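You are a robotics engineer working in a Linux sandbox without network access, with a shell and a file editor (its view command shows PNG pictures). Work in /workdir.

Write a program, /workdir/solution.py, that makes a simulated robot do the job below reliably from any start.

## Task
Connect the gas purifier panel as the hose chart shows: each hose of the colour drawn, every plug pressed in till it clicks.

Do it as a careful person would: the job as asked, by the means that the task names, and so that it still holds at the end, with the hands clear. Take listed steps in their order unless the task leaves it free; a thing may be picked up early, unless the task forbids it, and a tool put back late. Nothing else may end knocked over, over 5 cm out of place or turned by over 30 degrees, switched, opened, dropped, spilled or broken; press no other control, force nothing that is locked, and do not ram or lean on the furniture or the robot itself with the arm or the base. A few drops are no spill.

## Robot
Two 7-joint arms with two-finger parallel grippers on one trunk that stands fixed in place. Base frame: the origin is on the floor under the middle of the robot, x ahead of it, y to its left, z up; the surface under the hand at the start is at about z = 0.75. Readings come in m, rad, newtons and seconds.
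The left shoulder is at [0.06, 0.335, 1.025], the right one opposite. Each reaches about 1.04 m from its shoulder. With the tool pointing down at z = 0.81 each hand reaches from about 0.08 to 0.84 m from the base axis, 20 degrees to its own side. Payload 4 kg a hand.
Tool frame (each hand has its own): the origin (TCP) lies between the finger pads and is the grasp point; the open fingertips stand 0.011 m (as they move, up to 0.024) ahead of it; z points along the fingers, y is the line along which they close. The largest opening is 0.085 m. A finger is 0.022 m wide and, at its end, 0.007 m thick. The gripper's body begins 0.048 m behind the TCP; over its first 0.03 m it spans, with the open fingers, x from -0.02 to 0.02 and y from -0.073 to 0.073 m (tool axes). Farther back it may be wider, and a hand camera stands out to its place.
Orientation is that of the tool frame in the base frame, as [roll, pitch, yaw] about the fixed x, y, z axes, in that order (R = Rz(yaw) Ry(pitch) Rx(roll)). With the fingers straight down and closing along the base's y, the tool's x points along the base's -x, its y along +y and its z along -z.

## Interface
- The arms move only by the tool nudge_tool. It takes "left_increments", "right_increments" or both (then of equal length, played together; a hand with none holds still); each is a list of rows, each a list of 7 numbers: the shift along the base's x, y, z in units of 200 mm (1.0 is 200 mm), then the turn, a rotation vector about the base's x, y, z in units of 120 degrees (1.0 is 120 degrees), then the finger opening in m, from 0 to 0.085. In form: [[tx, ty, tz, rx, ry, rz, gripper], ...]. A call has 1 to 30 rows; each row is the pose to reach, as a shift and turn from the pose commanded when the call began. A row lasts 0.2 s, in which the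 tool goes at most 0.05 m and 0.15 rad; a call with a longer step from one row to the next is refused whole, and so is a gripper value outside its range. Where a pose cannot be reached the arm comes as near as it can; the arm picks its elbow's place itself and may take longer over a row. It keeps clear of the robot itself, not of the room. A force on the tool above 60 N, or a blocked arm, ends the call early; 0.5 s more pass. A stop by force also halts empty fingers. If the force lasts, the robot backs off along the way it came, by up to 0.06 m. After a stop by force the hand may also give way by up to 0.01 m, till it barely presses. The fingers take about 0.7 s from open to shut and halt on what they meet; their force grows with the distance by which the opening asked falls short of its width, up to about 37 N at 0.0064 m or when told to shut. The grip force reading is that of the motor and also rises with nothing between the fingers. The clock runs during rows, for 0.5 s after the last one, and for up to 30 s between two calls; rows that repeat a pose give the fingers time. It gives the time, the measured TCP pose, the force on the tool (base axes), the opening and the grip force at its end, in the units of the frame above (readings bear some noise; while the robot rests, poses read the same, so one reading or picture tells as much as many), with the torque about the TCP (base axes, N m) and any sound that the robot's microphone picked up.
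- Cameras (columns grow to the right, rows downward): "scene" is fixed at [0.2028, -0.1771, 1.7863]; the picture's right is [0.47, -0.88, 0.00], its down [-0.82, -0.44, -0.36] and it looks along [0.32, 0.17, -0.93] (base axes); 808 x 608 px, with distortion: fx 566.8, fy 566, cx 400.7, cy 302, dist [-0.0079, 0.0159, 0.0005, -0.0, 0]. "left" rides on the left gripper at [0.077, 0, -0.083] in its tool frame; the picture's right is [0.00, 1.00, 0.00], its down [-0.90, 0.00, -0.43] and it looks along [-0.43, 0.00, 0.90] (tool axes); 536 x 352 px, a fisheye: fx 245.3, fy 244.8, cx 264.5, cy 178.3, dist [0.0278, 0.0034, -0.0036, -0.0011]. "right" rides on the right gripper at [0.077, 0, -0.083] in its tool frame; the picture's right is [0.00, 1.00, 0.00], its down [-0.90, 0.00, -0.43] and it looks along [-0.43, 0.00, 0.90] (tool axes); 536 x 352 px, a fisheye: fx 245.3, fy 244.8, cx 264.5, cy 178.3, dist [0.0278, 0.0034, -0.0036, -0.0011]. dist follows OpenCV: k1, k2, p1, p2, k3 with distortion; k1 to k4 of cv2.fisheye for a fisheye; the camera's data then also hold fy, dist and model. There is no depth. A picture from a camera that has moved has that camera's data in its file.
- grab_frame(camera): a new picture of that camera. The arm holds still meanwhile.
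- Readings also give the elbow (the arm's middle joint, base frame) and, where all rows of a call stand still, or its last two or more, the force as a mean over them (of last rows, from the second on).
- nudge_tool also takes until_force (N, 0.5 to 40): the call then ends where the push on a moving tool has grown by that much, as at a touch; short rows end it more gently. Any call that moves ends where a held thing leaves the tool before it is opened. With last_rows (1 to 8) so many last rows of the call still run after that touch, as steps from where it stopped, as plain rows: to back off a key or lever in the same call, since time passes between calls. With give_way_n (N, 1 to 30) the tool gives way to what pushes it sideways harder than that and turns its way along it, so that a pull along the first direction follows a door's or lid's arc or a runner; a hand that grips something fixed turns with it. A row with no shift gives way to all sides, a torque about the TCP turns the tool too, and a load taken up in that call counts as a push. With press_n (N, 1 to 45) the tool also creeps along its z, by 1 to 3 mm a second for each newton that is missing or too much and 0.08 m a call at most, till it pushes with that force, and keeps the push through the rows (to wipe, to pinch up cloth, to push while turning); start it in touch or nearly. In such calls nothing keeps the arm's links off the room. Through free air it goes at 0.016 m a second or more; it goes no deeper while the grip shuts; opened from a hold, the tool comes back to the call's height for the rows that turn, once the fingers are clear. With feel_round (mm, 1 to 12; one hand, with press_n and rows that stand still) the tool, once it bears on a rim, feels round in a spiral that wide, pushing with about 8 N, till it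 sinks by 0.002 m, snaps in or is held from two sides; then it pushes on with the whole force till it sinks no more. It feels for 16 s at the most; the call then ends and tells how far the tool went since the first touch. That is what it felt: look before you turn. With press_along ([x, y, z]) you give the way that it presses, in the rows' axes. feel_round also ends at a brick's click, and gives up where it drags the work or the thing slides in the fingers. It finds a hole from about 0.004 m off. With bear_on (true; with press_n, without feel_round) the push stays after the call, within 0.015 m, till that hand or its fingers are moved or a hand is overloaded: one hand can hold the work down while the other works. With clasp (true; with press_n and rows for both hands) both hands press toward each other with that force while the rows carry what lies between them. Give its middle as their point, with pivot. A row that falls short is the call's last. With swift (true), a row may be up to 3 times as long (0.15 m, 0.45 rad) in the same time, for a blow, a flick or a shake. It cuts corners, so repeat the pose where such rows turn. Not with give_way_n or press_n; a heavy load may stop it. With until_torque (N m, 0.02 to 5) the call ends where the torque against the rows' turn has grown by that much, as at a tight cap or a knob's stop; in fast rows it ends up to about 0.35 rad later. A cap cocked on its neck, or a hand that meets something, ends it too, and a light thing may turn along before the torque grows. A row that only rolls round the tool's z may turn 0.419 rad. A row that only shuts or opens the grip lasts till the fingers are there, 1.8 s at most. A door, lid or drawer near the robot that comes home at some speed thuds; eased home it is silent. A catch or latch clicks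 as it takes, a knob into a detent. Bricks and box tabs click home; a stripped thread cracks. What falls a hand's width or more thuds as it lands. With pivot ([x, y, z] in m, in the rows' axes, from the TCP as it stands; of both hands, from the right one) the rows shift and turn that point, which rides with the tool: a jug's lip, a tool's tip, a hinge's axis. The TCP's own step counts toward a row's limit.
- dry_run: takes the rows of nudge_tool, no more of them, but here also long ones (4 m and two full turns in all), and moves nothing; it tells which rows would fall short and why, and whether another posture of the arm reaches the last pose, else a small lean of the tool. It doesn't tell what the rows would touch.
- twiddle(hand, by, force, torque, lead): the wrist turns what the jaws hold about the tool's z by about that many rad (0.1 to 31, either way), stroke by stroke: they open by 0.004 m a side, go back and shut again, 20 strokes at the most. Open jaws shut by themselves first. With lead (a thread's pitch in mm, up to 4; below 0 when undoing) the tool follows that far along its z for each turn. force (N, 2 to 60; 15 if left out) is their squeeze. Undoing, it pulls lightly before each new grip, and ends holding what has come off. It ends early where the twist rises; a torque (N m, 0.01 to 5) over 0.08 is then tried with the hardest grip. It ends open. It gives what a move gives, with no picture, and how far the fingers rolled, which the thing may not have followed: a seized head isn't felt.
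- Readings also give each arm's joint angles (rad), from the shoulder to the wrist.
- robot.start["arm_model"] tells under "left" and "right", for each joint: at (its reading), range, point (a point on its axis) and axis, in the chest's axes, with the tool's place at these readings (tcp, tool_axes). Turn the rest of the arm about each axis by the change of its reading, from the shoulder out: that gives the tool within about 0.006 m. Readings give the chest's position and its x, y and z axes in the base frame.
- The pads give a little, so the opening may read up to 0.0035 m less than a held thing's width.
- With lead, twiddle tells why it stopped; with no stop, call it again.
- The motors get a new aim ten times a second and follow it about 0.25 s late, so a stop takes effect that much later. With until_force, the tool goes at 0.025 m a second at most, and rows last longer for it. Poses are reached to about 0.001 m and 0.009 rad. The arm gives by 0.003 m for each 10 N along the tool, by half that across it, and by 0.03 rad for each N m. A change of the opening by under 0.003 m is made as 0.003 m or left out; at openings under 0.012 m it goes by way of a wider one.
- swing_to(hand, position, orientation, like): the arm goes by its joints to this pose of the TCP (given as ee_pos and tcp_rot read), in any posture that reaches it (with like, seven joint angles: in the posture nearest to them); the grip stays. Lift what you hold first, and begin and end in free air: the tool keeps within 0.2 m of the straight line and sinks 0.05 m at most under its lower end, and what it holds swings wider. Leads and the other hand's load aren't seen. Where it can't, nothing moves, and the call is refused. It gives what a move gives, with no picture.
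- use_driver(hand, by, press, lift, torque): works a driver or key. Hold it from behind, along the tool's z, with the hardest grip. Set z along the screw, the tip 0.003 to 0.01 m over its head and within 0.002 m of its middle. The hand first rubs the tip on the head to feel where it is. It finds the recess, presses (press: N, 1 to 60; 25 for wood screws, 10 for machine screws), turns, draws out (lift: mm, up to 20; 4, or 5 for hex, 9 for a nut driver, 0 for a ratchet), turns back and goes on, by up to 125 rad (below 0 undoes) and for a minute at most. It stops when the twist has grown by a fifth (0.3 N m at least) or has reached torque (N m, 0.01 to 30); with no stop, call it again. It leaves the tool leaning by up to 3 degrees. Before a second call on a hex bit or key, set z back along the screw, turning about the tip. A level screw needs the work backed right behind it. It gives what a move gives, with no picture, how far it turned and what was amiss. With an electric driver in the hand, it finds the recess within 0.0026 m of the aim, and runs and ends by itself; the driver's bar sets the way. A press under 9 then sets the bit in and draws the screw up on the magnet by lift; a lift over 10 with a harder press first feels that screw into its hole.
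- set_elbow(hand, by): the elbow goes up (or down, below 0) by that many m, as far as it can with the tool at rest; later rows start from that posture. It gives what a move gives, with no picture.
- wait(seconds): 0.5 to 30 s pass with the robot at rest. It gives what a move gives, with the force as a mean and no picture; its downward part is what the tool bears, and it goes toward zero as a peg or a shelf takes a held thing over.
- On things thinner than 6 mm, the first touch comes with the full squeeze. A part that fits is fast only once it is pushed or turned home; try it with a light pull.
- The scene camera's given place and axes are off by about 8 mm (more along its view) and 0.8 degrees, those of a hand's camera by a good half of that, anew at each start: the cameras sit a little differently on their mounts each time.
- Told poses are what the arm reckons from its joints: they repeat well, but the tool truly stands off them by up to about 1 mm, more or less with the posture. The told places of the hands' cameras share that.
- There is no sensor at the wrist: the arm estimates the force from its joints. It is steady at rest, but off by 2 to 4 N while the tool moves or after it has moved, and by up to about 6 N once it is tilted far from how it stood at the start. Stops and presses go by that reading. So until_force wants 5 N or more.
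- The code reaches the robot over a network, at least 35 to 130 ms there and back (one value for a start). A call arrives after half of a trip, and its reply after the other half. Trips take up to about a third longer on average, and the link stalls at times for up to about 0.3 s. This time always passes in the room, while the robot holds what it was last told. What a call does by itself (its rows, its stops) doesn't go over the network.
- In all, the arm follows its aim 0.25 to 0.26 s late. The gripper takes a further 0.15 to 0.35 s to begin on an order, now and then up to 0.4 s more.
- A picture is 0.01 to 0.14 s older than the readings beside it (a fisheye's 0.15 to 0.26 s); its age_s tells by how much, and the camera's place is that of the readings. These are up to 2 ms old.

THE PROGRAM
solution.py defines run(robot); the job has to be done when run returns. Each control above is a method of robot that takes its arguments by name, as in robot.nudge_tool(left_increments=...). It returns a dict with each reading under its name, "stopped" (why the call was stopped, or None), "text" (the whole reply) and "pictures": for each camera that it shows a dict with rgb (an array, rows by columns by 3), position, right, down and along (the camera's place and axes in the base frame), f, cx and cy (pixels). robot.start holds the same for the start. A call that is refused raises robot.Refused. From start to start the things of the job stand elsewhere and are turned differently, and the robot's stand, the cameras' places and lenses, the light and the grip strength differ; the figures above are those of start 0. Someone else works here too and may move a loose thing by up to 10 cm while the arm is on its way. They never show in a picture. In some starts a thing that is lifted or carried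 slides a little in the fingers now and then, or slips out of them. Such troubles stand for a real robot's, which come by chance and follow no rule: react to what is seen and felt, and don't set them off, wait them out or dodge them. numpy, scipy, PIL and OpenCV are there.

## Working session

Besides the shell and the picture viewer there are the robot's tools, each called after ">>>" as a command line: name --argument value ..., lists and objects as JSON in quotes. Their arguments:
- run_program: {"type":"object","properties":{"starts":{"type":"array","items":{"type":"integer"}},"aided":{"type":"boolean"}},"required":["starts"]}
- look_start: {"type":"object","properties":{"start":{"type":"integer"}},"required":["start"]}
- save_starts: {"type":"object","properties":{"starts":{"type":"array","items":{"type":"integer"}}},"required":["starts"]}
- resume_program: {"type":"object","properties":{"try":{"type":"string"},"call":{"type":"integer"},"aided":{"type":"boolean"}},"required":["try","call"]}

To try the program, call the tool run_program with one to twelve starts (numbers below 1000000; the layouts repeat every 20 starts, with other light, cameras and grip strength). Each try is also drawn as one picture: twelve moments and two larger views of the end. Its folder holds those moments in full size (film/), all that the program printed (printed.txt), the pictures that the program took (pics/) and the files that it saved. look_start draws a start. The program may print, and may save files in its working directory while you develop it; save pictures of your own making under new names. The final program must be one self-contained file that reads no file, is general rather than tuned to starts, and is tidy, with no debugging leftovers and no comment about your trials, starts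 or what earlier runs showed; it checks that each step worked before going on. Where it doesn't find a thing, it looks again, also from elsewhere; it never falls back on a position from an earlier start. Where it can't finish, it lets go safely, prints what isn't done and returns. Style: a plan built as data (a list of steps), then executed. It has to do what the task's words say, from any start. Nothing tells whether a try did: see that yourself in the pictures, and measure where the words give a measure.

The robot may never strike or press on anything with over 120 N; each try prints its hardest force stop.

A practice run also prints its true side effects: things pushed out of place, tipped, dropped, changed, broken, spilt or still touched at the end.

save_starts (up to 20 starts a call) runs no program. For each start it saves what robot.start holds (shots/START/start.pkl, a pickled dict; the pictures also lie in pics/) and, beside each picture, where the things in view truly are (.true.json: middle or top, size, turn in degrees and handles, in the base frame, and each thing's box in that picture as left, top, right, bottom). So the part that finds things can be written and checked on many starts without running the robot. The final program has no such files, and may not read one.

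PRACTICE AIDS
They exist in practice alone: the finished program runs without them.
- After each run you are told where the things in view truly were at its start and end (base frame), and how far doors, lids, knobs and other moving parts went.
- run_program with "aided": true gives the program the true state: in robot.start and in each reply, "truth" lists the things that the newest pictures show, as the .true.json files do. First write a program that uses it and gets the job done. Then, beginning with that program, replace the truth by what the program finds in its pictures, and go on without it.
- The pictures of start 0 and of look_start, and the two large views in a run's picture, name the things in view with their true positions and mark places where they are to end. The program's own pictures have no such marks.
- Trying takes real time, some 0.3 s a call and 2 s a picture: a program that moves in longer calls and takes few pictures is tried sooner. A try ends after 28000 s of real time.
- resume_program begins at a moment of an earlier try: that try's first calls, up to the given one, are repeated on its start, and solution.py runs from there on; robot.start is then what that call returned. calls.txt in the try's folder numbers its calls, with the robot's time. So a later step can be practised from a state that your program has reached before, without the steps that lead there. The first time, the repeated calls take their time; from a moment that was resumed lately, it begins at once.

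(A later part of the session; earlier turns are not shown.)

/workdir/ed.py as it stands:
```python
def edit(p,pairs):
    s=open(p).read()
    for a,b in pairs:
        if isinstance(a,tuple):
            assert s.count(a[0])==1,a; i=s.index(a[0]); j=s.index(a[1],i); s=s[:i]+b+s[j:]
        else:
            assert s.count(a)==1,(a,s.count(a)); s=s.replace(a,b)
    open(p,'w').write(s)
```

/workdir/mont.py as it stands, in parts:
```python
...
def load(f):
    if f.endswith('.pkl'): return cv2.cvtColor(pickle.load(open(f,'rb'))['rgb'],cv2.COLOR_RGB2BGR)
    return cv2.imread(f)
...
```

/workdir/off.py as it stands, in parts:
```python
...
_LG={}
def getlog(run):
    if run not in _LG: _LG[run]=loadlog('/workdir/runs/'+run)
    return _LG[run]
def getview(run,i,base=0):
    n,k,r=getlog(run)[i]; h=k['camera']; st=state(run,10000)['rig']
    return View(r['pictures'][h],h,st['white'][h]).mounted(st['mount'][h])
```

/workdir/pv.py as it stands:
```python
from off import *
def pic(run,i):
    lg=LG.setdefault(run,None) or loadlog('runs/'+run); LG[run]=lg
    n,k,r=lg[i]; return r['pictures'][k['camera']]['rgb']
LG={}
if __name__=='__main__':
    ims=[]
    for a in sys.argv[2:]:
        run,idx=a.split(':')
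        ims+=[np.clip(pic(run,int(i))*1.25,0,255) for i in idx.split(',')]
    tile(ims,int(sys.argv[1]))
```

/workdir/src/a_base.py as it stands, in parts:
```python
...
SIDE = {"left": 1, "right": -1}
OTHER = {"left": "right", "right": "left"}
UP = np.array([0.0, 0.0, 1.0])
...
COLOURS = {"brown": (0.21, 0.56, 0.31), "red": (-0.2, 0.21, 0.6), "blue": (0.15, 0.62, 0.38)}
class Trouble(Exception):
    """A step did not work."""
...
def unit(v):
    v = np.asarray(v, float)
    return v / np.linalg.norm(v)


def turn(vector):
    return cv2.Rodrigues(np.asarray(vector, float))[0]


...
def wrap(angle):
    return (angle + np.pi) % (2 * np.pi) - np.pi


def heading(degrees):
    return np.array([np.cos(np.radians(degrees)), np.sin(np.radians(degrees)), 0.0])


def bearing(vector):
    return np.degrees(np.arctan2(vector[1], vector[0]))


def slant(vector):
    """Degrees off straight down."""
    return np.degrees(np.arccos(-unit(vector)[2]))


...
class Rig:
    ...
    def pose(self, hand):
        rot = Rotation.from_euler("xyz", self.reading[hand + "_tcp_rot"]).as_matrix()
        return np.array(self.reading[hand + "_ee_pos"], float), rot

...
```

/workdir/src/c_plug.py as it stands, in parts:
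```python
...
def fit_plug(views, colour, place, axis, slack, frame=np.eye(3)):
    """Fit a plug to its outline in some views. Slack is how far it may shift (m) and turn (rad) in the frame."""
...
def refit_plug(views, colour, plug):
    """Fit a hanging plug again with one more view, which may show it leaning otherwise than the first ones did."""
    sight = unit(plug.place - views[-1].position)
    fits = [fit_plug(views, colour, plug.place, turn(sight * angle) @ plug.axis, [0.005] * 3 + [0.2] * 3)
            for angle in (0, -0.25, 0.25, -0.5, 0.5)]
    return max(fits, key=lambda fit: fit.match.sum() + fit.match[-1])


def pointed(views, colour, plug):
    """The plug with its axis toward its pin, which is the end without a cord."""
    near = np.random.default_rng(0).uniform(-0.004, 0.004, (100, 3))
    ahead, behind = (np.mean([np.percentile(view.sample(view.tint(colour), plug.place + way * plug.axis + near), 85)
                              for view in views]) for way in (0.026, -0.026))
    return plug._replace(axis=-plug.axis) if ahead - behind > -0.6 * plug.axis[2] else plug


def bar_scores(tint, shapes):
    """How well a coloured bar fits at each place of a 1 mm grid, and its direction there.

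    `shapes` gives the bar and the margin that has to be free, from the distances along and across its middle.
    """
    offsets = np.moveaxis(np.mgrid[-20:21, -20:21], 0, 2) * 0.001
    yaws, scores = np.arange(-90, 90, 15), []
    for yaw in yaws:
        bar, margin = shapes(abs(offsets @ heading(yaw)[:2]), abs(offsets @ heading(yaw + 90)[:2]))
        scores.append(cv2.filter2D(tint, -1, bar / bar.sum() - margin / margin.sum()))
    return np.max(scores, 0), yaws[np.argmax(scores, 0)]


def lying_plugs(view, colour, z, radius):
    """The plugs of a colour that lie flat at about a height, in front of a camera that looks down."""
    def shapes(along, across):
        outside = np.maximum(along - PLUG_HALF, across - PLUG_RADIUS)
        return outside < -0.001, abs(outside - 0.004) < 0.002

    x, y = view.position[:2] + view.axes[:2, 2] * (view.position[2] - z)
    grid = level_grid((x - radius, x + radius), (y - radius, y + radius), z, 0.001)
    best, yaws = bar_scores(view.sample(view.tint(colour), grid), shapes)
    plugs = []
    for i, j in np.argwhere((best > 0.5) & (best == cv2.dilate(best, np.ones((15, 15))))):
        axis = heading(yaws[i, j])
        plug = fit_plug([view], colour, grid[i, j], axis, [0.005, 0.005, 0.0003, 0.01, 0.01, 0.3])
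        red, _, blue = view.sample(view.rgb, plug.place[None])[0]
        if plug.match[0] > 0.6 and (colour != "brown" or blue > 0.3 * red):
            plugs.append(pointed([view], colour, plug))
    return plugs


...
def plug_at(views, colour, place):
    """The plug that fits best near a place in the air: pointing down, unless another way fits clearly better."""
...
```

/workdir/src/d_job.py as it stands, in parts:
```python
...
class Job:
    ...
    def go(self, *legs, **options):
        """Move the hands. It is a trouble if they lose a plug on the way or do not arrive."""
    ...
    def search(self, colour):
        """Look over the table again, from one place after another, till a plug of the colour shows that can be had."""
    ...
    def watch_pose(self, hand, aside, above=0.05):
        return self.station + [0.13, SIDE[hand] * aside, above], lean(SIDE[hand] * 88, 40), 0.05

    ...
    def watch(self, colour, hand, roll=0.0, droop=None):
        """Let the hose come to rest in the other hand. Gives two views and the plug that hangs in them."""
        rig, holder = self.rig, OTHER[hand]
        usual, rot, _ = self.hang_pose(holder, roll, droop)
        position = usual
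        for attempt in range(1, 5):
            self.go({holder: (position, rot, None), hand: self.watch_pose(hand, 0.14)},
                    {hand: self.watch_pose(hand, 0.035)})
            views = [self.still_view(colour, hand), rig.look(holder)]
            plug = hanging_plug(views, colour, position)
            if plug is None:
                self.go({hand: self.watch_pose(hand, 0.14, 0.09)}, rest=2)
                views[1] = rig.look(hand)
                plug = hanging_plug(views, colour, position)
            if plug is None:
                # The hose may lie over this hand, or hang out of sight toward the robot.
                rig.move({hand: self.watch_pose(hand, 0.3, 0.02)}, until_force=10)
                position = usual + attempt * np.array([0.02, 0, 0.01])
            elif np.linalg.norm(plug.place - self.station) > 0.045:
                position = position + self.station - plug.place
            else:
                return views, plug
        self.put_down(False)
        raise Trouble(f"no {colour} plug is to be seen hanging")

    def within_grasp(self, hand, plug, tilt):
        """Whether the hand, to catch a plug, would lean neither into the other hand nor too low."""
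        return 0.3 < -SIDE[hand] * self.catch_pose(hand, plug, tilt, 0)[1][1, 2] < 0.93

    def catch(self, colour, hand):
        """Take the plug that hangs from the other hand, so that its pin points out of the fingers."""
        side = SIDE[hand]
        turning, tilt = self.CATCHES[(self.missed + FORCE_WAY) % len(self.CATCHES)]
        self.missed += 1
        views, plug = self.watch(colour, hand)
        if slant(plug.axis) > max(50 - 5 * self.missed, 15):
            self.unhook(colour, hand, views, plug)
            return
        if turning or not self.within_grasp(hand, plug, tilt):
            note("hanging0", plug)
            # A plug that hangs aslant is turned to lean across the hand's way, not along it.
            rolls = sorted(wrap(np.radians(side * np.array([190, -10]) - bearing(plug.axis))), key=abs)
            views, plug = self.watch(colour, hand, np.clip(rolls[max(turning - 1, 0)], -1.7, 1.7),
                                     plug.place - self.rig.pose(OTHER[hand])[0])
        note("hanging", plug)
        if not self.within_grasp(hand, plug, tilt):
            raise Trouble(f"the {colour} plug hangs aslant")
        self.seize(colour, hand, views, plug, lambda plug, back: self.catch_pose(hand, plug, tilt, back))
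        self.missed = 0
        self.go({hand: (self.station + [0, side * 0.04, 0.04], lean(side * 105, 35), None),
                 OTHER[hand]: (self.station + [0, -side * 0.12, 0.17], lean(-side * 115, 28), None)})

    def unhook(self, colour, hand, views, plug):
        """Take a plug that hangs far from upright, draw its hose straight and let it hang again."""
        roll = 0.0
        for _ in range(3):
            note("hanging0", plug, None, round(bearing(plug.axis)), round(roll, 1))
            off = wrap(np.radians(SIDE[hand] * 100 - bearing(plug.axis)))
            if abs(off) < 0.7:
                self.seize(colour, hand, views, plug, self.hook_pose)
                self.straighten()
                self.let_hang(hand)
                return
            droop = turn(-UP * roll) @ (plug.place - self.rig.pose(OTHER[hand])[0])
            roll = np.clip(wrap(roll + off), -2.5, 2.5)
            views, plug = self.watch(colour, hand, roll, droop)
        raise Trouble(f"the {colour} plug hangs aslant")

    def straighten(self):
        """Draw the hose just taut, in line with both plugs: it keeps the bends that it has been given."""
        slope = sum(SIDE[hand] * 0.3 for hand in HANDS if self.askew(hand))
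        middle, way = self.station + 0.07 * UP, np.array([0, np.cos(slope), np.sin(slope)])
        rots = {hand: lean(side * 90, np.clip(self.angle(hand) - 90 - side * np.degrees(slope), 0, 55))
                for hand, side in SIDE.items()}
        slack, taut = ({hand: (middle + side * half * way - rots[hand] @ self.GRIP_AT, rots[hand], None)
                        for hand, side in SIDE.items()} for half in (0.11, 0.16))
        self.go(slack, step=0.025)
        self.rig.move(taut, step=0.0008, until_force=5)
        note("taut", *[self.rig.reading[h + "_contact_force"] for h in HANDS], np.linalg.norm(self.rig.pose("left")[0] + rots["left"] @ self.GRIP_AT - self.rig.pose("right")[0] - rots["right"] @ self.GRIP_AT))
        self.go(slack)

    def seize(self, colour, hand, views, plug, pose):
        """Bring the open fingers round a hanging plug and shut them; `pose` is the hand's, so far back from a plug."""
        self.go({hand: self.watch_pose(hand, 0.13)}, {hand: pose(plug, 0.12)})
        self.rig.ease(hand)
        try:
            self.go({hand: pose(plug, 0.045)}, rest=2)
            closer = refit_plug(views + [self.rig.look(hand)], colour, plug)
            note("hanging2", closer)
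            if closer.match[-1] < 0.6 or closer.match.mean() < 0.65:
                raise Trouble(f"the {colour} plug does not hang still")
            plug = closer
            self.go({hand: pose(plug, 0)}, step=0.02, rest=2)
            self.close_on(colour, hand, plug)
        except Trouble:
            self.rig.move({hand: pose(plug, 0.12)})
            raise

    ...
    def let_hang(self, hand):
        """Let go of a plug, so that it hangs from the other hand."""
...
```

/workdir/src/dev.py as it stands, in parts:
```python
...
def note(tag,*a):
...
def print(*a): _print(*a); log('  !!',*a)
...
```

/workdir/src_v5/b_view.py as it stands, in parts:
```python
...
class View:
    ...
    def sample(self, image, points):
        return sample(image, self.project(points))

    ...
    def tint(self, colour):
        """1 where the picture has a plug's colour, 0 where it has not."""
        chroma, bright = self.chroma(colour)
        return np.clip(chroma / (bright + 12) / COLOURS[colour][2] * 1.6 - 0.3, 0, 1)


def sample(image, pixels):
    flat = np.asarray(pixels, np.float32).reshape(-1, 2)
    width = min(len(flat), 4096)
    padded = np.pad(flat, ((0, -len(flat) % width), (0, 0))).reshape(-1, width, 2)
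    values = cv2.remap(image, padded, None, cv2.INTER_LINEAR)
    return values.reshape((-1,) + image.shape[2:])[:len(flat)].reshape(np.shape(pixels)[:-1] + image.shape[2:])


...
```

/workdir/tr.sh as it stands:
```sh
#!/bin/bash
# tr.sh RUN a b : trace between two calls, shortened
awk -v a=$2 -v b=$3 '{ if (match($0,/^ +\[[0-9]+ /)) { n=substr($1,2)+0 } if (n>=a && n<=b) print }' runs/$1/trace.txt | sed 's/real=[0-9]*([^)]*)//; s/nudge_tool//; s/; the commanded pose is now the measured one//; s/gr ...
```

```bash
cd /workdir && ./tr.sh 031_start74 0 110 250 | grep -v "wait t=\|## still" | awk '/pic (left|right)/{printf "%s%s ", $1, substr($3,1,1); next} {print}' | cut -c1-290
```

```text
==== step 10 connect ['blue', 'DUST OUT', 'FLAME']
== checkpoint 459 step 10 {'left': 'along', 'right': None} 8 [[-0.5, 0.7, -2.0, 1.4, -2.4, -1.4, -0.1], [-0.8, 0.9, -2.0, 1.8, -2.4, -1.2, 0.1]]
[1  t=739.4  l:[0.413, 0.056, 1.2] w=0.0143 F=[1.5, 1.0, -0.6] r:[0.56, -0.028, 1.035] w=0.05 F=[-0.8, -2.1, -0.5]  ]
[3r [5r [6l [7  t=748.7  r:[0.56, -0.133, 1.076] w=0.05 F=[2.2, -1.4, -0.4]  ]
[8r ## hanging0 [0.396, 0.009, 1.004] tilt 117.8 [0.9, 0.9]   117 0.0
## roll left -0.1 -2.8
[9  t=752.8  l:[0.413, 0.055, 1.2] w=0.0143 F=[0.4, 1.0, -1.8]  ]
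[10  t=755.8  l:[0.389, -0.02, 1.183] w=0.0143 F=[0.0, 1.5, -0.5] r:[0.559, -0.027, 1.035] w=0.05 F=[2.0, -0.6, -0.9]  ]
[12r [14r [15l ## hanging0 [0.441, -0.019, 0.971] tilt 58.0 [0.95, 0.52]   116 2.5
## roll left -2.5 1.2
[16  t=767.2  l:[0.389, -0.02, 1.182] w=0.0143 F=[0.4, 1.1, -0.7]  ]
[17  t=771.2  l:[0.472, -0.023, 1.197] w=0.0143 F=[1.7, 1.1, 0.0] r:[0.56, -0.027, 1.035] w=0.05 F=[1.0, -2.2, -0.9]  ]
[19r [21r [22l ## hanging0 [0.443, -0.032, 0.991] tilt 124.3 [1.0, 0.69]   53 -1.3
## roll left 1.0 -2.6
[23  t=781.4  l:[0.472, -0.022, 1.197] w=0.0143 F=[0.8, 0.1, 0.0]  ]
[24  t=785.4  l:[0.408, -0.015, 1.191] w=0.0143 F=[1.1, 0.7, -1.7] r:[0.56, -0.028, 1.035] w=0.05 F=[-0.1, -1.1, 0.8]  ]
[26r [28r [29l !! DUST OUT to FLAME: the blue plug hangs aslant
== checkpoint 488 step 10 {'left': 'along', 'right': None} 8 [[-0.3, 0.5, -1.6, 1.4, -2.6, -1.3, -2.4], [-0.4, 1.2, -1.8, 1.3, -2.2, -1.3, 0.5]]
## roll left -2.4 -0.1
[30  t=795.6  l:[0.408, -0.014, 1.192] w=0.0143 F=[-0.3, 1.6, -1.7]  ]
[31  t=798.6  l:[0.413, 0.055, 1.2] w=0.0143 F=[0.5, 2.1, 0.0] r:[0.56, -0.027, 1.035] w=0.05 F=[-0.4, -2.0, -2.8]  ]
[33r [35r [36l ## hanging0 [0.404, 0.008, 1.002] tilt 51.0 [0.86, 1.0]   -62 0.0
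[37  t=808.6  r:[0.464, -0.108, 1.018] w=0.05 F=[0.4, -1.4, -2.3]  ]
[38  t=810.0  r:[0.43, -0.042, 1.019] w=0.05 F=[-0.8, -1.0, 0.9]  ]
[39r ## hanging2 [0.402, 0.009, 1.002] tilt 62.0 [0.93, 0.83, 0.81]  
[40  t=811.8  r:[0.406, 0.003, 1.02] w=0.05 F=[0.4, -1.2, 0.1]  ]
[41r [42l ## between [0.401, 0.011, 1.001] tilt 62.2 [0.67, 0.81]   [-1.9, 0.5, 1.5]
[43  t=813.3  r:[0.406, 0.003, 1.02] w=0.0147 F=[0.4, -1.1, 0.0]  ]
## held [0.402, 0.009, 1.001] tilt 61.9 None inhand [2.1, 0.0, 21.1] 89.8 
[44  t=815.4  l:[0.43, 0.11, 1.043] w=0.0143 F=[0.3, 0.6, 0.2] r:[0.43, -0.095, 1.108] w=0.0147 F=[-0.9, 0.1, -1.2]  ]
[45  t=819.1  l:[0.43, 0.118, 1.04] w=0.0143 F=[1.2, -1.3, 1.7] r:[0.43, -0.104, 1.11] w=0.0147 F=[0.6, 2.1, -2.6] ["stopped in row 16 (left hand): the force on the tool changed by as much as was asked; the commanded pose now lies on the row's line, 
## taut [1.2, -1.3, 1.7] [0.6, 2.1, -2.6] 0.23632014302636156
[46  t=819.9  l:[0.43, 0.111, 1.042] w=0.0143 F=[0.7, 0.5, -0.3] r:[0.431, -0.096, 1.108] w=0.0147 F=[0.0, -0.6, -0.8]  ]
[47  t=827.2  l:[0.412, 0.055, 1.2] w=0.0143 F=[-0.1, 1.5, -1.5] r:[0.43, -0.083, 1.045] w=0.0147 F=[0.0, -1.1, 0.9]  ]
[48  t=828.6  r:[0.43, -0.083, 1.045] w=0.0504 F=[-0.6, -1.4, 0.1]  ]
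[49  t=829.6  r:[0.421, -0.152, 1.065] w=0.0504 F=[0.5, -0.4, -0.9]  ]
== checkpoint 508 step 10 {'left': 'along', 'right': None} 8 [[-0.5, 0.7, -2.0, 1.4, -2.3, -1.5, -0.2], [-0.8, 0.9, -2.0, 1.8, -2.3, -1.2, 0.1]]
[50  t=831.6  l:[0.413, 0.055, 1.2] w=0.0143 F=[0.5, 0.0, -1.3] r:[0.56, -0.028, 1.034] w=0.0504 F=[0.4, -1.9, -2.5]  ]
[52r [54r [55l ## hanging0 [0.418, -0.003, 1.022] tilt 9.4 [0.85, 0.88]  
[56  t=842.6  l:[0.386, 0.046, 1.164] w=0.0143 F=[0.7, 1.2, -0.6] r:[0.561, -0.028, 1.035] w=0.0504 F=[1.5, -1.0, -2.4]  ]
[58r [60r [61l ## hanging [0.426, 0.0, 0.979] tilt 166.8 [1.0, 0.95]  
[62  t=854.6  r:[0.442, -0.128, 0.976] w=0.0504 F=[1.2, -0.8, 0.3] ['right hand out of reach, approached as far as the arm can: row 20 (row 20: joint 2, 5 at its end (1 is at the shoulder); short by 0.006 m and 0.087 rad)', 'the right wrist leant on 
[63  t=856.2  r:[0.442, -0.126, 0.976] w=0.0504 F=[1.3, -1.6, -3.5] ['right hand out of reach, approached as far as the arm can: row 1 (row 1: joint 2, 5 at its end (1 is at the shoulder); short by 0.008 m and 0.122 rad)', 'the right wrist leant on s
!! DUST OUT to FLAME: a hand did not get to its place (out of reach)
== checkpoint 522 step 10 {'left': 'along', 'right': None} 8 [[-0.6, 0.6, -1.9, 1.6, -2.5, -1.3, -0.9], [-0.5, 2.2, -1.8, 1.3, -3.1, -1.6, -0.5]]
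## untwist right [-0.524, 2.197, -1.85, 1.285, -3.058, -1.564, -0.468]
[64  t=860.2  r:[0.44, -0.206, 1.02] w=0.0504 F=[-2.6, -0.2, -2.3]  ]
[65  t=863.3  l:[0.413, 0.056, 1.2] w=0.0143 F=[0.9, 0.3, -2.3] r:[0.56, -0.026, 1.035] w=0.0504 F=[-0.3, -0.4, 0.9]  ]
[67r [69r [70l ## hanging0 [0.422, -0.001, 1.02] tilt 12.3 [0.92, 0.88]  
[71  t=875.8  l:[0.486, 0.009, 1.164] w=0.0143 F=[1.3, 0.9, -2.4] r:[0.561, -0.029, 1.034] w=0.0504 F=[0.3, 0.0, 0.0]  ]
[73r [75r [76l ## hanging [0.446, -0.0, 0.969] tilt 14.4 [0.98, 0.88]  
[77  t=886.0  r:[0.429, -0.12, 1.015] w=0.0504 F=[1.5, -1.9, -2.5]  ]
[78  t=887.4  r:[0.44, -0.05, 0.999] w=0.0504 F=[2.2, -1.7, -1.7]  ]
[79r ## hanging2 [0.446, -0.001, 0.969] tilt 14.9 [0.95, 0.93, 0.9]  
[80  t=889.2  r:[0.447, -0.008, 0.988] w=0.0504 F=[1.2, -2.7, -0.4]  ]
[81r [82l ## between [0.445, 0.003, 0.969] tilt 13.5 [0.71, 0.0]   [-2.7, 2.1, 1.1]
[83  t=891.0  r:[0.447, -0.008, 0.988] w=0.0 F=[1.2, -2.5, -0.6]  ]
## held [0.446, 0.001, 0.969] tilt 14.9 None inhand [0.1, 0.0, 21.4] 37.3 
[84  t=892.7  r:[0.448, -0.007, 0.988] w=0.05 F=[0.8, -2.2, -1.1]  ]
[85  t=894.0  r:[0.431, -0.124, 1.014] w=0.05 F=[2.2, -0.6, -0.6]  ]
!! DUST OUT to FLAME: the fingers did not close well on the blue plug
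== checkpoint 544 step 10 {'left': 'along', 'right': None} 8 [[-0.2, 1.0, -2.1, 1.3, -1.9, -1.7, 1.4], [-0.6, 1.2, -2.0, 1.7, -2.2, -1.5, 0.0]]
[86  t=898.6  l:[0.413, 0.055, 1.201] w=0.0143 F=[0.6, 1.0, -1.1] r:[0.56, -0.028, 1.034] w=0.05 F=[2.2, -2.9, 0.8]  ]
[88r [90r [91l ## hanging [0.421, -0.003, 1.021] tilt 7.9 [0.9, 0.86]  
[92  t=908.7  r:[0.396, -0.13, 1.042] w=0.05 F=[1.0, -1.3, 0.1]  ]
[93  t=910.9  r:[0.409, -0.056, 1.041] w=0.05 F=[0.1, -1.4, 0.9]  ]
[94r ## hanging2 [0.42, -0.002, 1.021] tilt 12.8 [0.92, 0.83, 1.0]  
[95  t=912.6  r:[0.414, -0.009, 1.039] w=0.05 F=[-0.4, -2.6, -1.1]  ]
[96r [97l ## between [0.42, -0.001, 1.02] tilt 13.8 [1.0, 1.0]   [-1.0, -0.1, 1.3]
[98  t=914.2  r:[0.414, -0.009, 1.039] w=0.015 F=[-0.1, -2.5, -1.1]  ]
## held [0.42, -0.001, 1.02] tilt 12.9 None inhand [1.8, -0.0, 20.9] 35.0 
[99r ## slide [0.42, -0.001, 1.02] tilt 12.9 None inhand [1.8, -0.0, 20.9] 35.0  slide 2.1 far 5.1 match 0.76
[100  t=915.5  l:[0.43, 0.127, 1.154] w=0.0143 F=[-0.4, -2.2, -4.1] r:[0.43, -0.031, 1.026] w=0.0147 F=[2.0, 2.7, 1.7]  ]
== checkpoint 559 step 10 {'left': 'along', 'right': 'along'} 8 [[-0.7, 0.9, -2.1, 1.6, -2.3, -1.5, -0.2], [-0.5, 1.1, -1.9, 1.9, -2.0, -1.1, -0.3]]
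[101  t=918.3  l:[0.509, -0.062, 0.944] w=0.0143 F=[-0.6, 1.0, -0.3] r:[0.518, -0.224, 0.958] w=0.0147 F=[-0.1, -0.9, -0.7]  ]
[102l [103  t=920.2  l:[0.509, -0.062, 0.846] w=0.0143 F=[1.4, 0.7, 0.4] r:[0.518, -0.222, 0.879] w=0.0147 F=[0.4, -0.4, 0.0]  ]
[104l ## slide [0.519, -0.062, 0.828] tilt 1.6 None inhand [1.0, 0.0, 20.7] 35.0  slide 1.8 far 7.4 match 0.98
[105  t=921.0  l:[0.509, -0.062, 0.834] w=0.0143 F=[1.3, 0.3, -0.5]  ]
[106  t=924.7  l:[0.508, -0.063, 0.822] w=0.0143 F=[2.7, 0.1, 0.3] ['the left tool went since the first touch: [-0.0011, -0.0009, -0.0093]', 'heard: snap', 'stopped in row 5 (left hand): it sank and bears again, or is held from two sides'] ]
## pressed 9.8 snap
[107  t=926.2  l:[0.507, -0.063, 0.822] w=0.0143 F=[-6.5, 8.2, 25.7]  ]
## pressed-after -2.2 10.1
[108  t=927.8  l:[0.508, -0.066, 0.822] w=0.028 F=[2.6, -2.6, 1.5]  ]
[109  t=929.6  l:[0.448, -0.061, 0.876] w=0.0283 F=[0.1, 0.6, -1.4]  ]
[110  t=930.6  l:[0.448, -0.063, 0.892] w=0.0283 F=[0.9, 1.7, -1.4]  ]
```

```bash
cd /workdir && python3 pv.py 3 031_start74:14,15,21,22,39,41,54,55,60,61,94,104; ./tr.sh 031_start74 110 160 250 | grep -v "wait t=\|## still" | awk '/pic (left|right)/{printf "%s%s ", $1, substr($3,1,1); next} {print}' | cut -c1-230 | head -50
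```

```text
[110  t=930.6  l:[0.448, -0.063, 0.892] w=0.0283 F=[0.9, 1.7, -1.4]  ]
[111  t=932.0  l:[0.428, 0.037, 0.983] w=0.0283 F=[0.3, 0.1, -0.8]  ]
== checkpoint 570 step 10 {'left': None, 'right': 'along'} 9 [[0.2, 0.5, -1.1, 2.0, -1.9, -1.1, -1.9], [-0.9, 1.5, -1.8, 1.9, -1.8, -1.2, 0.1]]
[112  t=933.5  r:[0.475, -0.143, 0.903] w=0.0147 F=[0.5, -1.8, -2.4]  ]
[113r [114  t=935.0  r:[0.476, -0.143, 0.846] w=0.0147 F=[1.0, -2.6, 1.3]  ]
[115r ## slide [0.478, -0.133, 0.828] tilt 1.5 None inhand [1.8, -0.0, 20.9] 35.0  slide 2.4 far 7.6 match 0.83
[116  t=936.0  r:[0.475, -0.143, 0.837] w=0.0147 F=[1.1, -1.1, 1.0]  ]
[117  t=953.3  r:[0.471, -0.146, 0.83] w=0.0143 F=[-0.7, -3.7, 8.8] ['the right tool went since the first touch: [-0.0043, -0.0033, -0.0017]'] ]
## pressed 5.6 None
[118  t=954.9  r:[0.473, -0.14, 0.828] w=0.0143 F=[-0.4, -1.6, 24.4]  ]
## pressed 7.2 None
[119  t=956.5  r:[0.475, -0.137, 0.827] w=0.0143 F=[1.1, 0.9, 24.6]  ]
## pressed 8.6 None
[120  t=958.0  r:[0.473, -0.144, 0.826] w=0.0143 F=[-0.3, 3.6, 25.3]  ]
## pressed 9.4 None
[121  t=959.6  r:[0.472, -0.148, 0.825] w=0.0143 F=[2.1, 1.5, 27.1]  ]
[122  t=961.0  r:[0.473, -0.144, 0.855] w=0.0143 F=[-1.1, -0.5, -0.6]  ]
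[123  t=962.2  r:[0.476, -0.144, 0.871] w=0.0143 F=[-0.6, -1.8, -2.2]  ]
[124  t=963.4  r:[0.475, -0.143, 0.905] w=0.0143 F=[0.2, -2.7, -0.9]  ]
[125r [126  t=964.8  r:[0.475, -0.144, 0.849] w=0.0143 F=[0.5, -0.3, -1.6]  ]
[127r ## slide [0.478, -0.134, 0.828] tilt 1.5 None inhand [3.2, 0.0, 22.9] 35.0  slide -3.6 far 1.5 match 0.88
[128  t=965.7  r:[0.476, -0.142, 0.834] w=0.0143 F=[0.2, -0.6, 1.6]  ]
[129  t=983.2  r:[0.469, -0.142, 0.826] w=0.0143 F=[-0.5, -4.7, 11.4] ['the right tool went since the first touch: [-0.0064, 0.0009, -0.0004]'] ]
## pressed 6.0 None
[130  t=984.8  r:[0.47, -0.136, 0.823] w=0.0143 F=[-2.6, -2.2, 22.0]  ]
## pressed 8.9 None
[131  t=986.4  r:[0.471, -0.132, 0.817] w=0.0143 F=[1.5, 3.6, 21.3]  ]
## pressed 14.6 None
[132  t=987.9  r:[0.47, -0.137, 0.816] w=0.0143 F=[2.9, 5.0, 23.9]  ]
## pressed 15.7 None
[133  t=989.5  r:[0.469, -0.139, 0.815] w=0.0143 F=[2.5, 5.4, 26.1]  ]
[134  t=990.9  r:[0.474, -0.147, 0.853] w=0.0143 F=[1.4, -1.4, -1.0]  ]
[135  t=991.9  r:[0.475, -0.143, 0.867] w=0.0143 F=[1.0, 0.0, -0.5]  ]
!! DUST OUT to FLAME: the plug did not click into FLAME
[136  t=992.8  r:[0.471, -0.16, 0.89] w=0.0143 F=[0.5, -3.1, -1.4]  ]
== checkpoint 595 step 10 {'left': None, 'right': 'askew'} 9 [[0.2, 0.5, -1.1, 2.0, -1.9, -1.1, -1.9], [-0.8, 1.3, -1.7, 2.0, -1.9, -0.9, 0.0]]
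[137  t=994.9  l:[0.441, -0.061, 0.971] w=0.0252 F=[1.3, 1.9, 0.3] r:[0.518, -0.223, 0.879] w=0.0143 F=[-0.1, 0.1, 0.5]  ]
[138  t=997.2  l:[0.484, -0.063, 0.831] w=0.0252 F=[0.7, 0.2, 0.1]  ]
[139  t=999.0  l:[0.509, -0.064, 0.821] w=0.0248 F=[-2.1, -2.8, 0.8]  ]
[140  t=1000.2  l:[0.511, -0.062, 0.82] w=0.0147 F=[0.4, 1.4, 0.5]  ]
[141  t=1002.5  l:[0.509, -0.064, 0.869] w=0.0143 F=[1.8, 0.5, -1.4] ['heard: pop'] ]
[142  t=1004.2  l:[0.493, -0.063, 0.981] w=0.0143 F=[0.1, 0.7, 0.0] r:[0.513, -0.238, 0.981] w=0.0143 F=[1.3, 0.0, 0.3]  ]
== checkpoint 601 step 10 {'left': 'along', 'right': 'askew'} 8 [[0.4, 0.7, -1.0, 1.6, -1.9, -1.2, -1.7], [-1.0, 1.2, -1.9, 1.8, -2.1, -1.2, 0.3]]
[143  t=1015.3  l:[0.412, 0.056, 1.199] w=0.0143 F=[0.3, 0.0, -1.7] r:[0.43, -0.082, 1.044] w=0.0143 F=[0.0, 1.0, 1.7]  ]
[144  t=1016.6  r:[0.43, -0.083, 1.044] w=0.05 F=[-0.5, 0.5, -0.2]  ]
[145  t=1017.6  r:[0.419, -0.153, 1.066] w=0.05 F=[0.0, -1.5, 0.3]  ]
== checkpoint 604 step 10 {'left': 'along', 'right': None} 8 [[-0.5, 0.7, -2.0, 1.4, -2.4, -1.5, -0.2], [-0.8, 1.0, -2.0, 1.8, -2.3, -1.2, 0.1]]
[146  t=1019.6  l:[0.413, 0.056, 1.2] w=0.0143 F=[0.7, 0.0, -1.3] r:[0.561, -0.027, 1.034] w=0.05 F=[1.4, -1.4, -3.5]  ]
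[148r [150r [151l [152  t=1028.7  l:[0.434, 0.058, 1.157] w=0.0143 F=[0.8, 1.4, -1.3] r:[0.56, -0.028, 1.035] w=0.05 F=[0.1, 0.6, 0.7]  ]
[154r [156r [157l ## hanging [0.426, 0.006, 0.986] tilt 13.8 [0.9, 0.9]  
```

View /workdir/v/m.png

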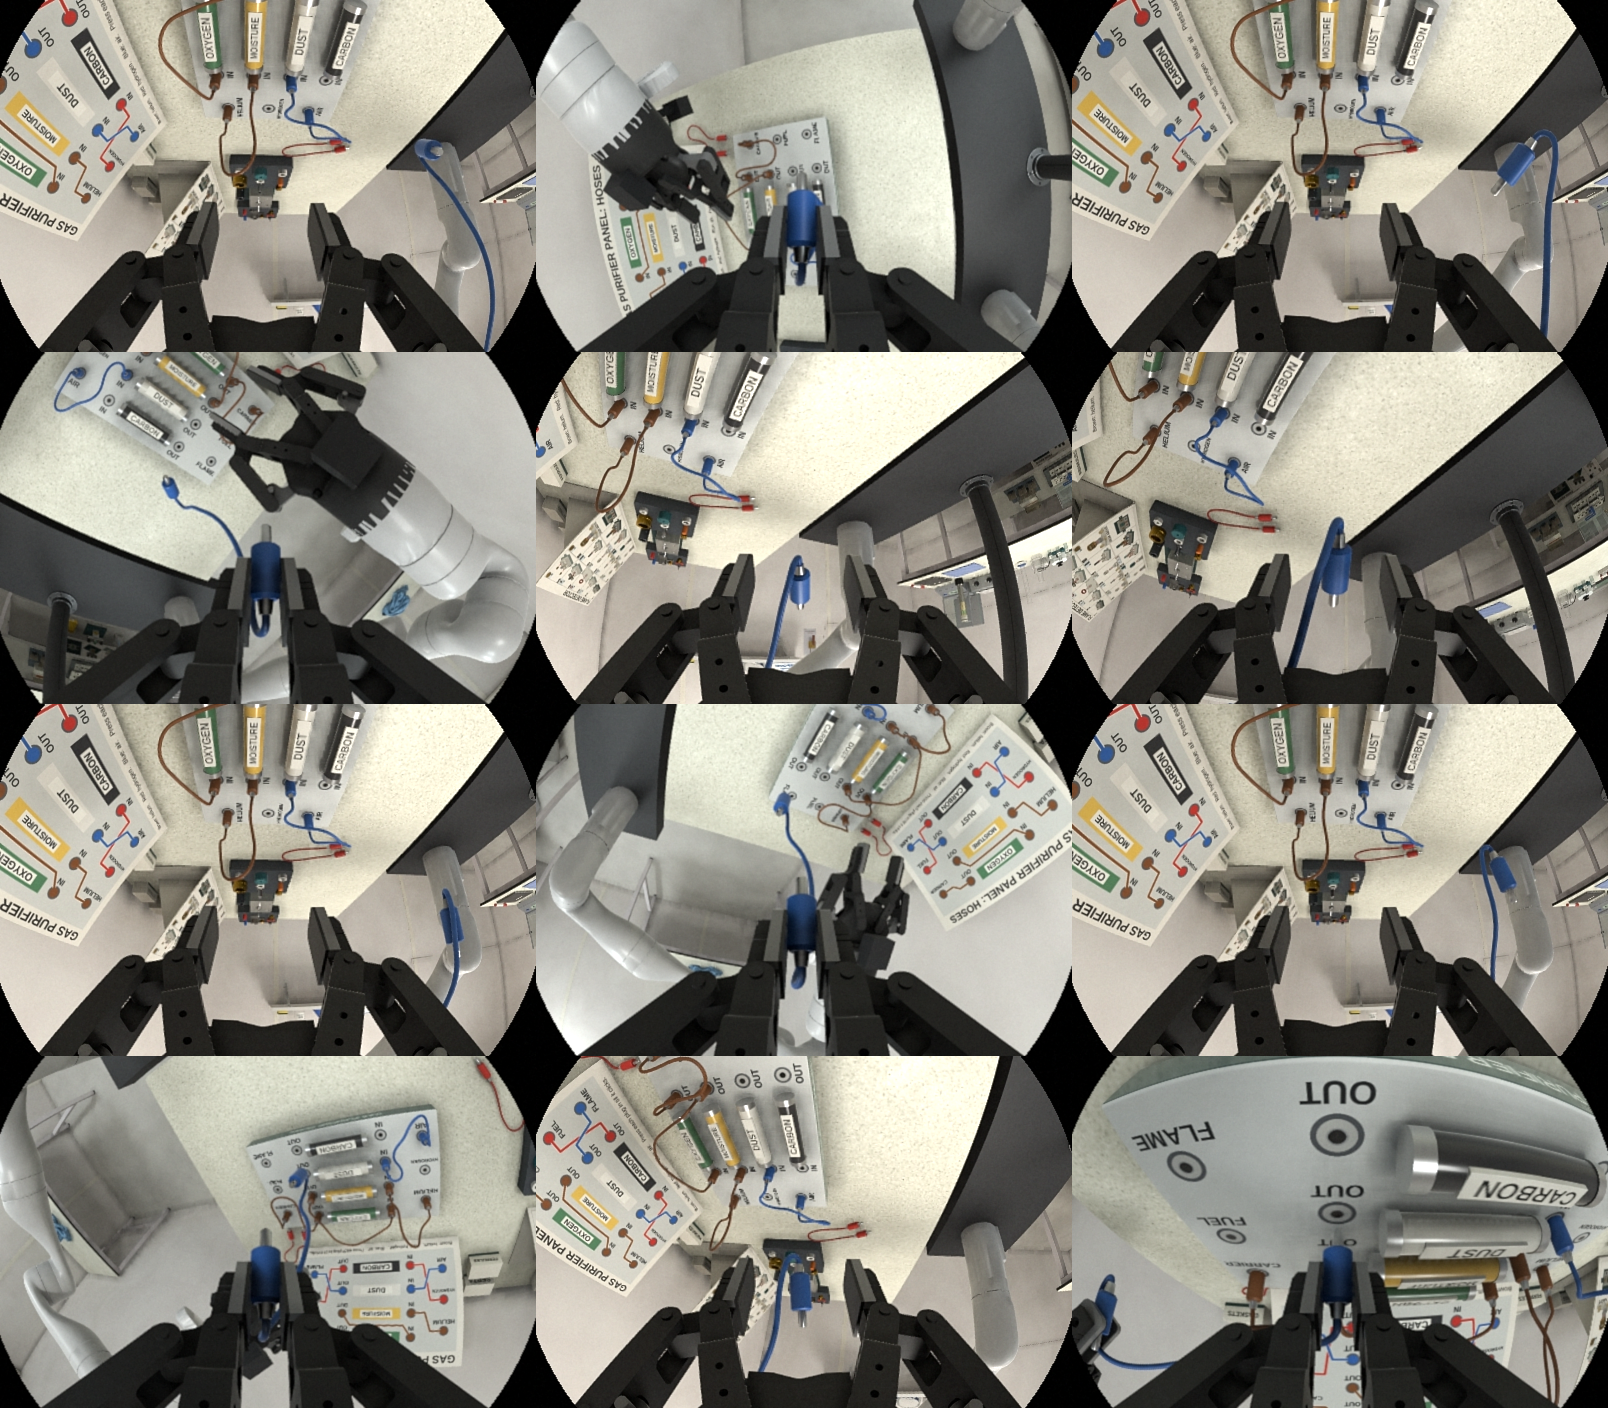

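```bash
cd /workdir && cat > t_sign.py <<'E'
from off import *
import re,off
from multiprocessing import Pool
def items(run):
    col=None;pics=[];o=[];last=None
    for l in open(f'runs/{run}/trace.txt'):
        m=re.match(r' +\[(\d+) (\w+)',l)
        if m:
            if m[2]=='grab_frame': pics.append(int(m[1]))
        elif l.startswith('==== step') and 'connect' in l: col=re.search(r"\['(\w+)'",l)[1]
        elif re.search('## hanging0? ',l):
            last=pics[-2:] if pics[-1]-pics[-2]==1 else [pics[-3],pics[-1]]
            o.append((col,last,np.array(eval(re.search(r'(\[.*?\])',l)[1]))))
        elif '## hanging2' in l: o.append((col,last+pics[-1:],np.array(eval(re.search(r'(\[.*?\])',l)[1]))))
    return o
def work(run):
    out=[]
    for col,p,place in items(run):
        if run=='030_start74' and not(460<p[0]<820) or run=='030_start79' and not 420<p[0]<630: continue
        vs=[getview(run,i) for i in p]; pl=plug_at(vs,col,place)
        up=run.endswith('74')
        if (pl.axis[2]>0)!=up: pl=pl._replace(axis=-pl.axis)
        S=[]
        for v in vs:
            side=unit(np.cross(pl.axis,pl.place-v.position))
            a,b=np.meshgrid(np.arange(-0.034,0.0341,0.001),np.arange(-0.006,0.0061,0.001),indexing='ij')
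            S.append(v.sample(v.tint(col),pl.place+a[...,None]*pl.axis+b[...,None]*side))
        out.append((run,p,slant(pl.axis),pl.match,np.array(S),[unit(pl.place-v.position)@pl.axis for v in vs]))
    off._LG.clear(); return out
if __name__=='__main__':
    pickle.dump(sum(Pool(2).map(work,sys.argv[1:]),[]),open('v/sign.pkl','wb'))
E
time python3 t_sign.py 030_start74 031_start74 030_start79 030_start75 030_start78 030_start65 030_start70; cat > t.py <<'E'
import pickle,numpy as np
D=pickle.load(open('v/sign.pkl','rb'))
for name,lo,hi,w,f in [('a',21,24,1,np.min),('a',21,24,2,np.min),('b',20,23,2,np.min),('c',22,25,2,np.min),('d',21,24,1,np.mean),('e',22,26,2,np.min),('f',20,24,1,np.min),('g',21,23,1,np.min)]:
    M=[]
    for run,p,t,m,S,c in D:
        ahead=f(S[:,34+lo:35+hi,6-w:7+w].mean((1,2))); behind=f(S[:,34-hi:35-lo,6-w:7+w].mean((1,2))); M.append((behind-ahead,t,len(p)))
    M=np.array(M); up=M[:,1]>90; hk=(M[:,1]>45)&~up; n=M[:,1]<=45
    print(lo,hi,w,f.__name__,'up',up.sum(),np.sort(M[up,0])[:9].round(2),'hook',np.sort(M[hk,0])[:4].round(2),'normal',np.sort(M[n,0])[:5].round(2))
E
python3 t.py
```

```text
21 24 1 min up 53 [-0.5  -0.06  0.    0.    0.01  0.01  0.01  0.01  0.02] hook [0.   0.   0.01 0.02] normal [0.03 0.05 0.07 0.08 0.08]
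21 24 2 min up 53 [-0.36 -0.21 -0.01  0.    0.    0.01  0.01  0.02  0.04] hook [-0.04  0.    0.    0.  ] normal [0.03 0.06 0.08 0.08 0.11]
20 23 2 min up 53 [-0.3  -0.23 -0.05 -0.05 -0.01  0.    0.02  0.02  0.03] hook [-0.32 -0.02  0.    0.  ] normal [0.03 0.04 0.07 0.11 0.12]
22 25 2 min up 53 [-0.49 -0.15 -0.01  0.    0.    0.    0.01  0.01  0.01] hook [0.   0.   0.05 0.09] normal [0.06 0.07 0.11 0.11 0.12]
21 24 1 mean up 53 [-0.35  0.09  0.11  0.2   0.22  0.23  0.24  0.24  0.25] hook [-0.13 -0.05  0.    0.05] normal [-0.08 -0.06 -0.06 -0.06 -0.06]
22 26 2 min up 53 [-0.52 -0.12 -0.01  0.01  0.02  0.02  0.02  0.02  0.03] hook [0.   0.02 0.12 0.15] normal [0.09 0.1  0.11 0.13 0.13]
20 24 1 min up 53 [-0.43 -0.06  0.    0.01  0.02  0.03  0.05  0.05  0.05] hook [-0.11  0.    0.    0.01] normal [0.02 0.05 0.07 0.08 0.09]
21 23 1 min up 53 [-0.41 -0.08 -0.01  0.    0.    0.    0.    0.    0.01] hook [-0.09  0.    0.    0.  ] normal [0.01 0.02 0.05 0.06 0.07]
real	0m23.718s
user	0m43.216s
sys	0m1.312s
```

```bash
cd /workdir && cat > t.py <<'E'
from off import *
D=pickle.load(open('v/sign.pkl','rb'))
ims=[]
for run,p,t,m,S,c in D:
    if t<45: continue
    a=S[:,55:59,5:8].mean((1,2)); b=S[:,10:14,5:8].mean((1,2)); c=np.abs(c)
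    w=(1-c**2)*np.clip(m-0.5,0,1)
    sc=(w*(b-a)).sum()/w.sum()
    if sc<0.3: print(run[:3],run[-2:],p,round(t),'m',m.round(2),'cos',c.round(2),'a',a.round(2),'b',b.round(2),round(sc,2))
E
python3 t.py
```

```text
030 74 [464, 465] 151 m [0.83 0.57] cos [0.1  0.99] a [0. 1.] b [0.18 1.  ] 0.18
030 74 [470, 471] 126 m [0.9  0.67] cos [0.33 0.81] a [0.   0.01] b [0.22 0.18] 0.22
030 74 [507, 508] 126 m [1. 1.] cos [0.34 0.67] a [0. 0.] b [0.3 0.2] 0.26
030 74 [525, 526] 129 m [0.86 0.93] cos [0.56 0.93] a [0.41 0.12] b [0.42 1.  ] 0.19
030 74 [550, 551] 160 m [0.81 0.93] cos [0.04 0.97] a [0.73 1.  ] b [0.24 0.8 ] -0.47
030 74 [556, 557] 125 m [1. 1.] cos [0.35 0.66] a [0. 0.] b [0.34 0.13] 0.26
030 74 [609, 612] 115 m [1. 1.] cos [0.76 0.61] a [0. 0.] b [0.65 0.01] 0.27
030 74 [609, 612, 615] 107 m [0.93 0.98 0.98] cos [0.08 0.12 0.57] a [0. 0. 0.] b [0.42 0.29 0.06] 0.27
030 74 [639, 640, 643] 115 m [1.   0.71 0.88] cos [0.68 0.35 0.28] a [0. 0. 0.] b [0.08 0.4  0.18] 0.2
030 74 [710, 711] 114 m [0.86 0.95] cos [0.64 0.35] a [0. 0.] b [0.11 0.35] 0.26
030 74 [772, 775] 109 m [0.9  0.95] cos [0.74 0.79] a [0.27 0.71] b [0.43 0.77] 0.11
030 74 [817, 818, 821] 115 m [0.95 0.71 0.9 ] cos [0.69 0.33 0.27] a [0. 0. 0.] b [0.13 0.44 0.21] 0.24
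031 74 [14, 15] 122 m [0.93 0.57] cos [0.95 0.49] a [0.   0.26] b [0.74 0.  ] 0.15
031 74 [35, 36] 123 m [0.93 0.9 ] cos [0.67 0.88] a [0.77 0.  ] b [0.6 1. ] 0.16
031 74 [54, 55] 175 m [0.93 0.86] cos [0.08 0.83] a [0.58 0.  ] b [0.5  0.78] 0.1
031 74 [75, 76] 166 m [0.98 0.88] cos [0.32 0.98] a [0.   0.45] b [0.28 0.91] 0.29
031 74 [75, 76, 79] 165 m [0.95 0.93 0.9 ] cos [0.36 0.99 0.26] a [0.   0.28 0.  ] b [0.29 0.88 0.24] 0.27
030 79 [463, 466] 66 m [1.   0.98] cos [0.67 0.48] a [0.03 0.  ] b [0.01 0.11] 0.06
030 79 [507, 510] 79 m [1. 1.] cos [0.59 0.72] a [0. 0.] b [0.   0.27] 0.11
030 79 [521, 524] 68 m [1. 1.] cos [0.64 0.81] a [0.01 0.63] b [0.41 0.14] 0.07
030 79 [608, 611] 79 m [0.86 1.  ] cos [0.5  0.65] a [0. 0.] b [0.   0.01] 0.0
030 79 [616, 619] 62 m [0.98 1.  ] cos [0.87 0.75] a [1.   0.34] b [0.67 0.39] -0.07
```

```bash
cd /workdir && cat > t.py <<'E'
from off import *
D=pickle.load(open('v/sign.pkl','rb'))
for k in (0,0.3,0.6,1):
  M=[]
  for run,p,t,m,S,c in D:
    a=S[:,55:59,5:8].mean((1,2)); b=S[:,10:14,5:8].mean((1,2)); c=np.abs(c)
    A=np.percentile(S[:,56:65,2:11],85,axis=(1,2)); B=np.percentile(S[:,4:13,2:11],85,axis=(1,2))
    w=(1-c**2)*np.clip(m-0.4,0.01,1)
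    M.append(((w*(b-a+k*(B-A))).sum()/w.sum(),t))
  M=np.array(M); up=M[:,1]>90; hk=(M[:,1]>45)&~up; n=M[:,1]<=45
  f=lambda s:[(round(x,2),int(t)) for x,t in M[s][np.argsort(M[s,0])][:5].tolist()]
  print(k,'up',f(up),'hook',f(hk),'normal',f(n))
E
python3 t.py
```

```text
0 up [(-0.47, 160), (0.0, 121), (0.1, 174), (0.11, 108), (0.17, 122)] hook [(-0.07, 61), (0.0, 78), (0.06, 65), (0.07, 68), (0.11, 79)] normal [(0.28, 3), (0.3, 9), (0.31, 7), (0.34, 3), (0.35, 6)]
0.3 up [(-0.72, 160), (-0.03, 121), (-0.01, 150), (0.05, 128), (0.14, 174)] hook [(-0.0, 61), (0.08, 78), (0.22, 79), (0.22, 65), (0.25, 68)] normal [(0.43, 3), (0.47, 9), (0.48, 7), (0.5, 3), (0.51, 6)]
0.6 up [(-0.96, 160), (-0.2, 150), (-0.08, 128), (-0.07, 121), (0.18, 174)] hook [(0.07, 61), (0.16, 78), (0.32, 79), (0.38, 65), (0.43, 68)] normal [(0.58, 3), (0.65, 9), (0.65, 7), (0.66, 6), (0.67, 3)]
1 up [(-1.29, 160), (-0.45, 150), (-0.25, 128), (-0.11, 121), (0.05, 132)] hook [(0.16, 61), (0.26, 78), (0.46, 79), (0.53, 73), (0.6, 65)] normal [(0.77, 3), (0.87, 9), (0.87, 6), (0.88, 3), (0.88, 7)]
```

```bash
cd /workdir && python3 - <<'E'
from ed import edit
edit('src/c_plug.py',[
(('''def pointed(''','''def bar_scores('''),'''def pointed(views, colour, plug):
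    """The plug with its axis toward its pin, which is the end where no cord goes on. In doubt it points down."""
    near = np.random.default_rng(0).uniform(-0.0017, 0.0017, (40, 3))
    ends = plug.place + np.multiply.outer([0.0235, -0.0235], plug.axis)[:, None] + near
    weights = [np.sum(np.cross(unit(plug.place - view.position), plug.axis) ** 2) * max(match - 0.4, 0.01) + 1e-6
               for view, match in zip(views, plug.match)]
    ahead, behind = np.average([view.sample(view.tint(colour), ends).mean(1) for view in views], 0, weights)
    return plug._replace(axis=-plug.axis) if ahead - behind > 0.02 - 0.1 * plug.axis[2] else plug


'''),
("        axis = heading(yaws[i, j])\n        plug = fit_plug([view], colour, grid[i, j], axis, [","        axis = -heading(yaws[i, j])\n        plug = fit_plug([view], colour, grid[i, j], axis, ["),
("    return max(fits, key=lambda fit: fit.match.sum() + fit.match[-1])","    return pointed(views, colour, max(fits, key=lambda fit: fit.match.sum() + fit.match[-1]))"),
])
edit('src/d_job.py',[
('''            if plug is None:
                self.go({hand: self.watch_pose(hand, 0.14, 0.09)}, rest=2)''','''            if plug is None or plug.match.min() < 0.65:
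                self.go({hand: self.watch_pose(hand, 0.14, 0.09)}, rest=2)'''),
(('''        views, plug = self.watch(colour, hand)
        if slant(''','''        if not self.within_grasp(hand, plug, tilt):
            raise'''),'''        hooked, roll = max(50 - 5 * self.missed, 15), 0.0
        views, plug = self.watch(colour, hand)
        if slant(plug.axis) < hooked and (turning or not self.within_grasp(hand, plug, tilt)):
            note("hanging0", plug)
            # A plug that hangs aslant is turned to lean across the hand's way, not along it.
            rolls = sorted(wrap(np.radians(side * np.array([190, -10]) - bearing(plug.axis))), key=abs)
            roll = np.clip(rolls[max(turning - 1, 0)], -1.7, 1.7)
            views, plug = self.watch(colour, hand, roll, plug.place - self.rig.pose(OTHER[hand])[0])
        if slant(plug.axis) > hooked:
            self.unhook(colour, hand, views, plug, roll)
            return
        note("hanging", plug)
'''),
(('''    def unhook(''','''    def straighten('''),'''    def unhook(self, colour, hand, views, plug, roll):
        """Turn a hooked hose till its pin points to the hand, take the plug, draw the hose straight and let it hang."""
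        for most in (0.45, 0.55, 0.7, 0.7):
            note("hanging0", plug, None, round(bearing(plug.axis)), round(roll, 1))
            off = wrap(np.radians(SIDE[hand] * 120 - bearing(plug.axis)))
            if abs(off) < most:
                self.seize(colour, hand, views, plug, self.hook_pose)
                self.straighten()
                self.let_hang(hand)
                return
            droop = turn(-UP * roll) @ (plug.place - self.rig.pose(OTHER[hand])[0])
            roll = np.clip(wrap(roll + off), -2.7, 2.7)
            views, plug = self.watch(colour, hand, roll, droop)
        raise Trouble(f"the {colour} plug hangs aslant")

'''),
('''            if closer.match[-1] < 0.6 or closer.match.mean() < 0.65:
                raise Trouble(f"the {colour} plug does not hang still")''','''            if closer.match[-1] < 0.6 or closer.match.mean() < 0.65 or closer.axis @ plug.axis < 0:
                raise Trouble(f"the {colour} plug does not hang as it seemed to")'''),
])
E
cat > t_point.py <<'E'
from off import *
import re,off
def items(run):
    col=None;pics=[]
    for l in open(f'runs/{run}/trace.txt'):
        m=re.match(r' +\[(\d+) (\w+)',l)
        if m:
            if m[2]=='grab_frame': pics.append(int(m[1]))
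        elif l.startswith('==== step') and 'connect' in l: col=re.search(r"\['(\w+)'",l)[1]
        elif '## lying' in l: yield col,pics[-1],np.array(eval(re.search(r'(\[.*?\])',l)[1]))
n=k=0
for f in sorted(glob.glob('runs/030_*')):
    run=f[5:]
    for col,p,place in items(run):
        pl=min(lying_plugs(getview(run,p),col,place[2],0.12),key=lambda q:np.linalg.norm(q.place-place)); n+=1
        if pl.axis[0]>0: print('hover',run,p,col,round(bearing(pl.axis)))
    lg=getlog(run); ids=[i for i in range(12) if lg[i][0]=='grab_frame']
    for i in ids:
        v=getview(run,i)
        for col in COLOURS:
            for pl in lying_plugs(v,col,0.7575,0.24):
                k+=1
                if pl.axis[0]>0: print('  survey',run,i,col,pl.place.round(2),round(bearing(pl.axis)))
    off._LG.clear()
print(n,k)
E
python3 t_point.py; ./mk.sh 'RESUME=("030_start74",459); STOP=11; MAXCALLS=140'
```

```text
  survey 030_start60 5 brown [ 0.78 -0.31  0.76] 0
  survey 030_start66 10 red [0.99 0.13 0.76] 80
hover 030_start74 422 blue -56
hover 030_start74 570 blue -8
hover 030_start74 976 blue 8
  survey 030_start74 5 blue [ 0.44 -0.14  0.76] -88
  survey 030_start75 10 red [0.96 0.11 0.76] 1
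hover 030_start79 388 blue 45
hover 030_start79 556 blue 2
92 448
```

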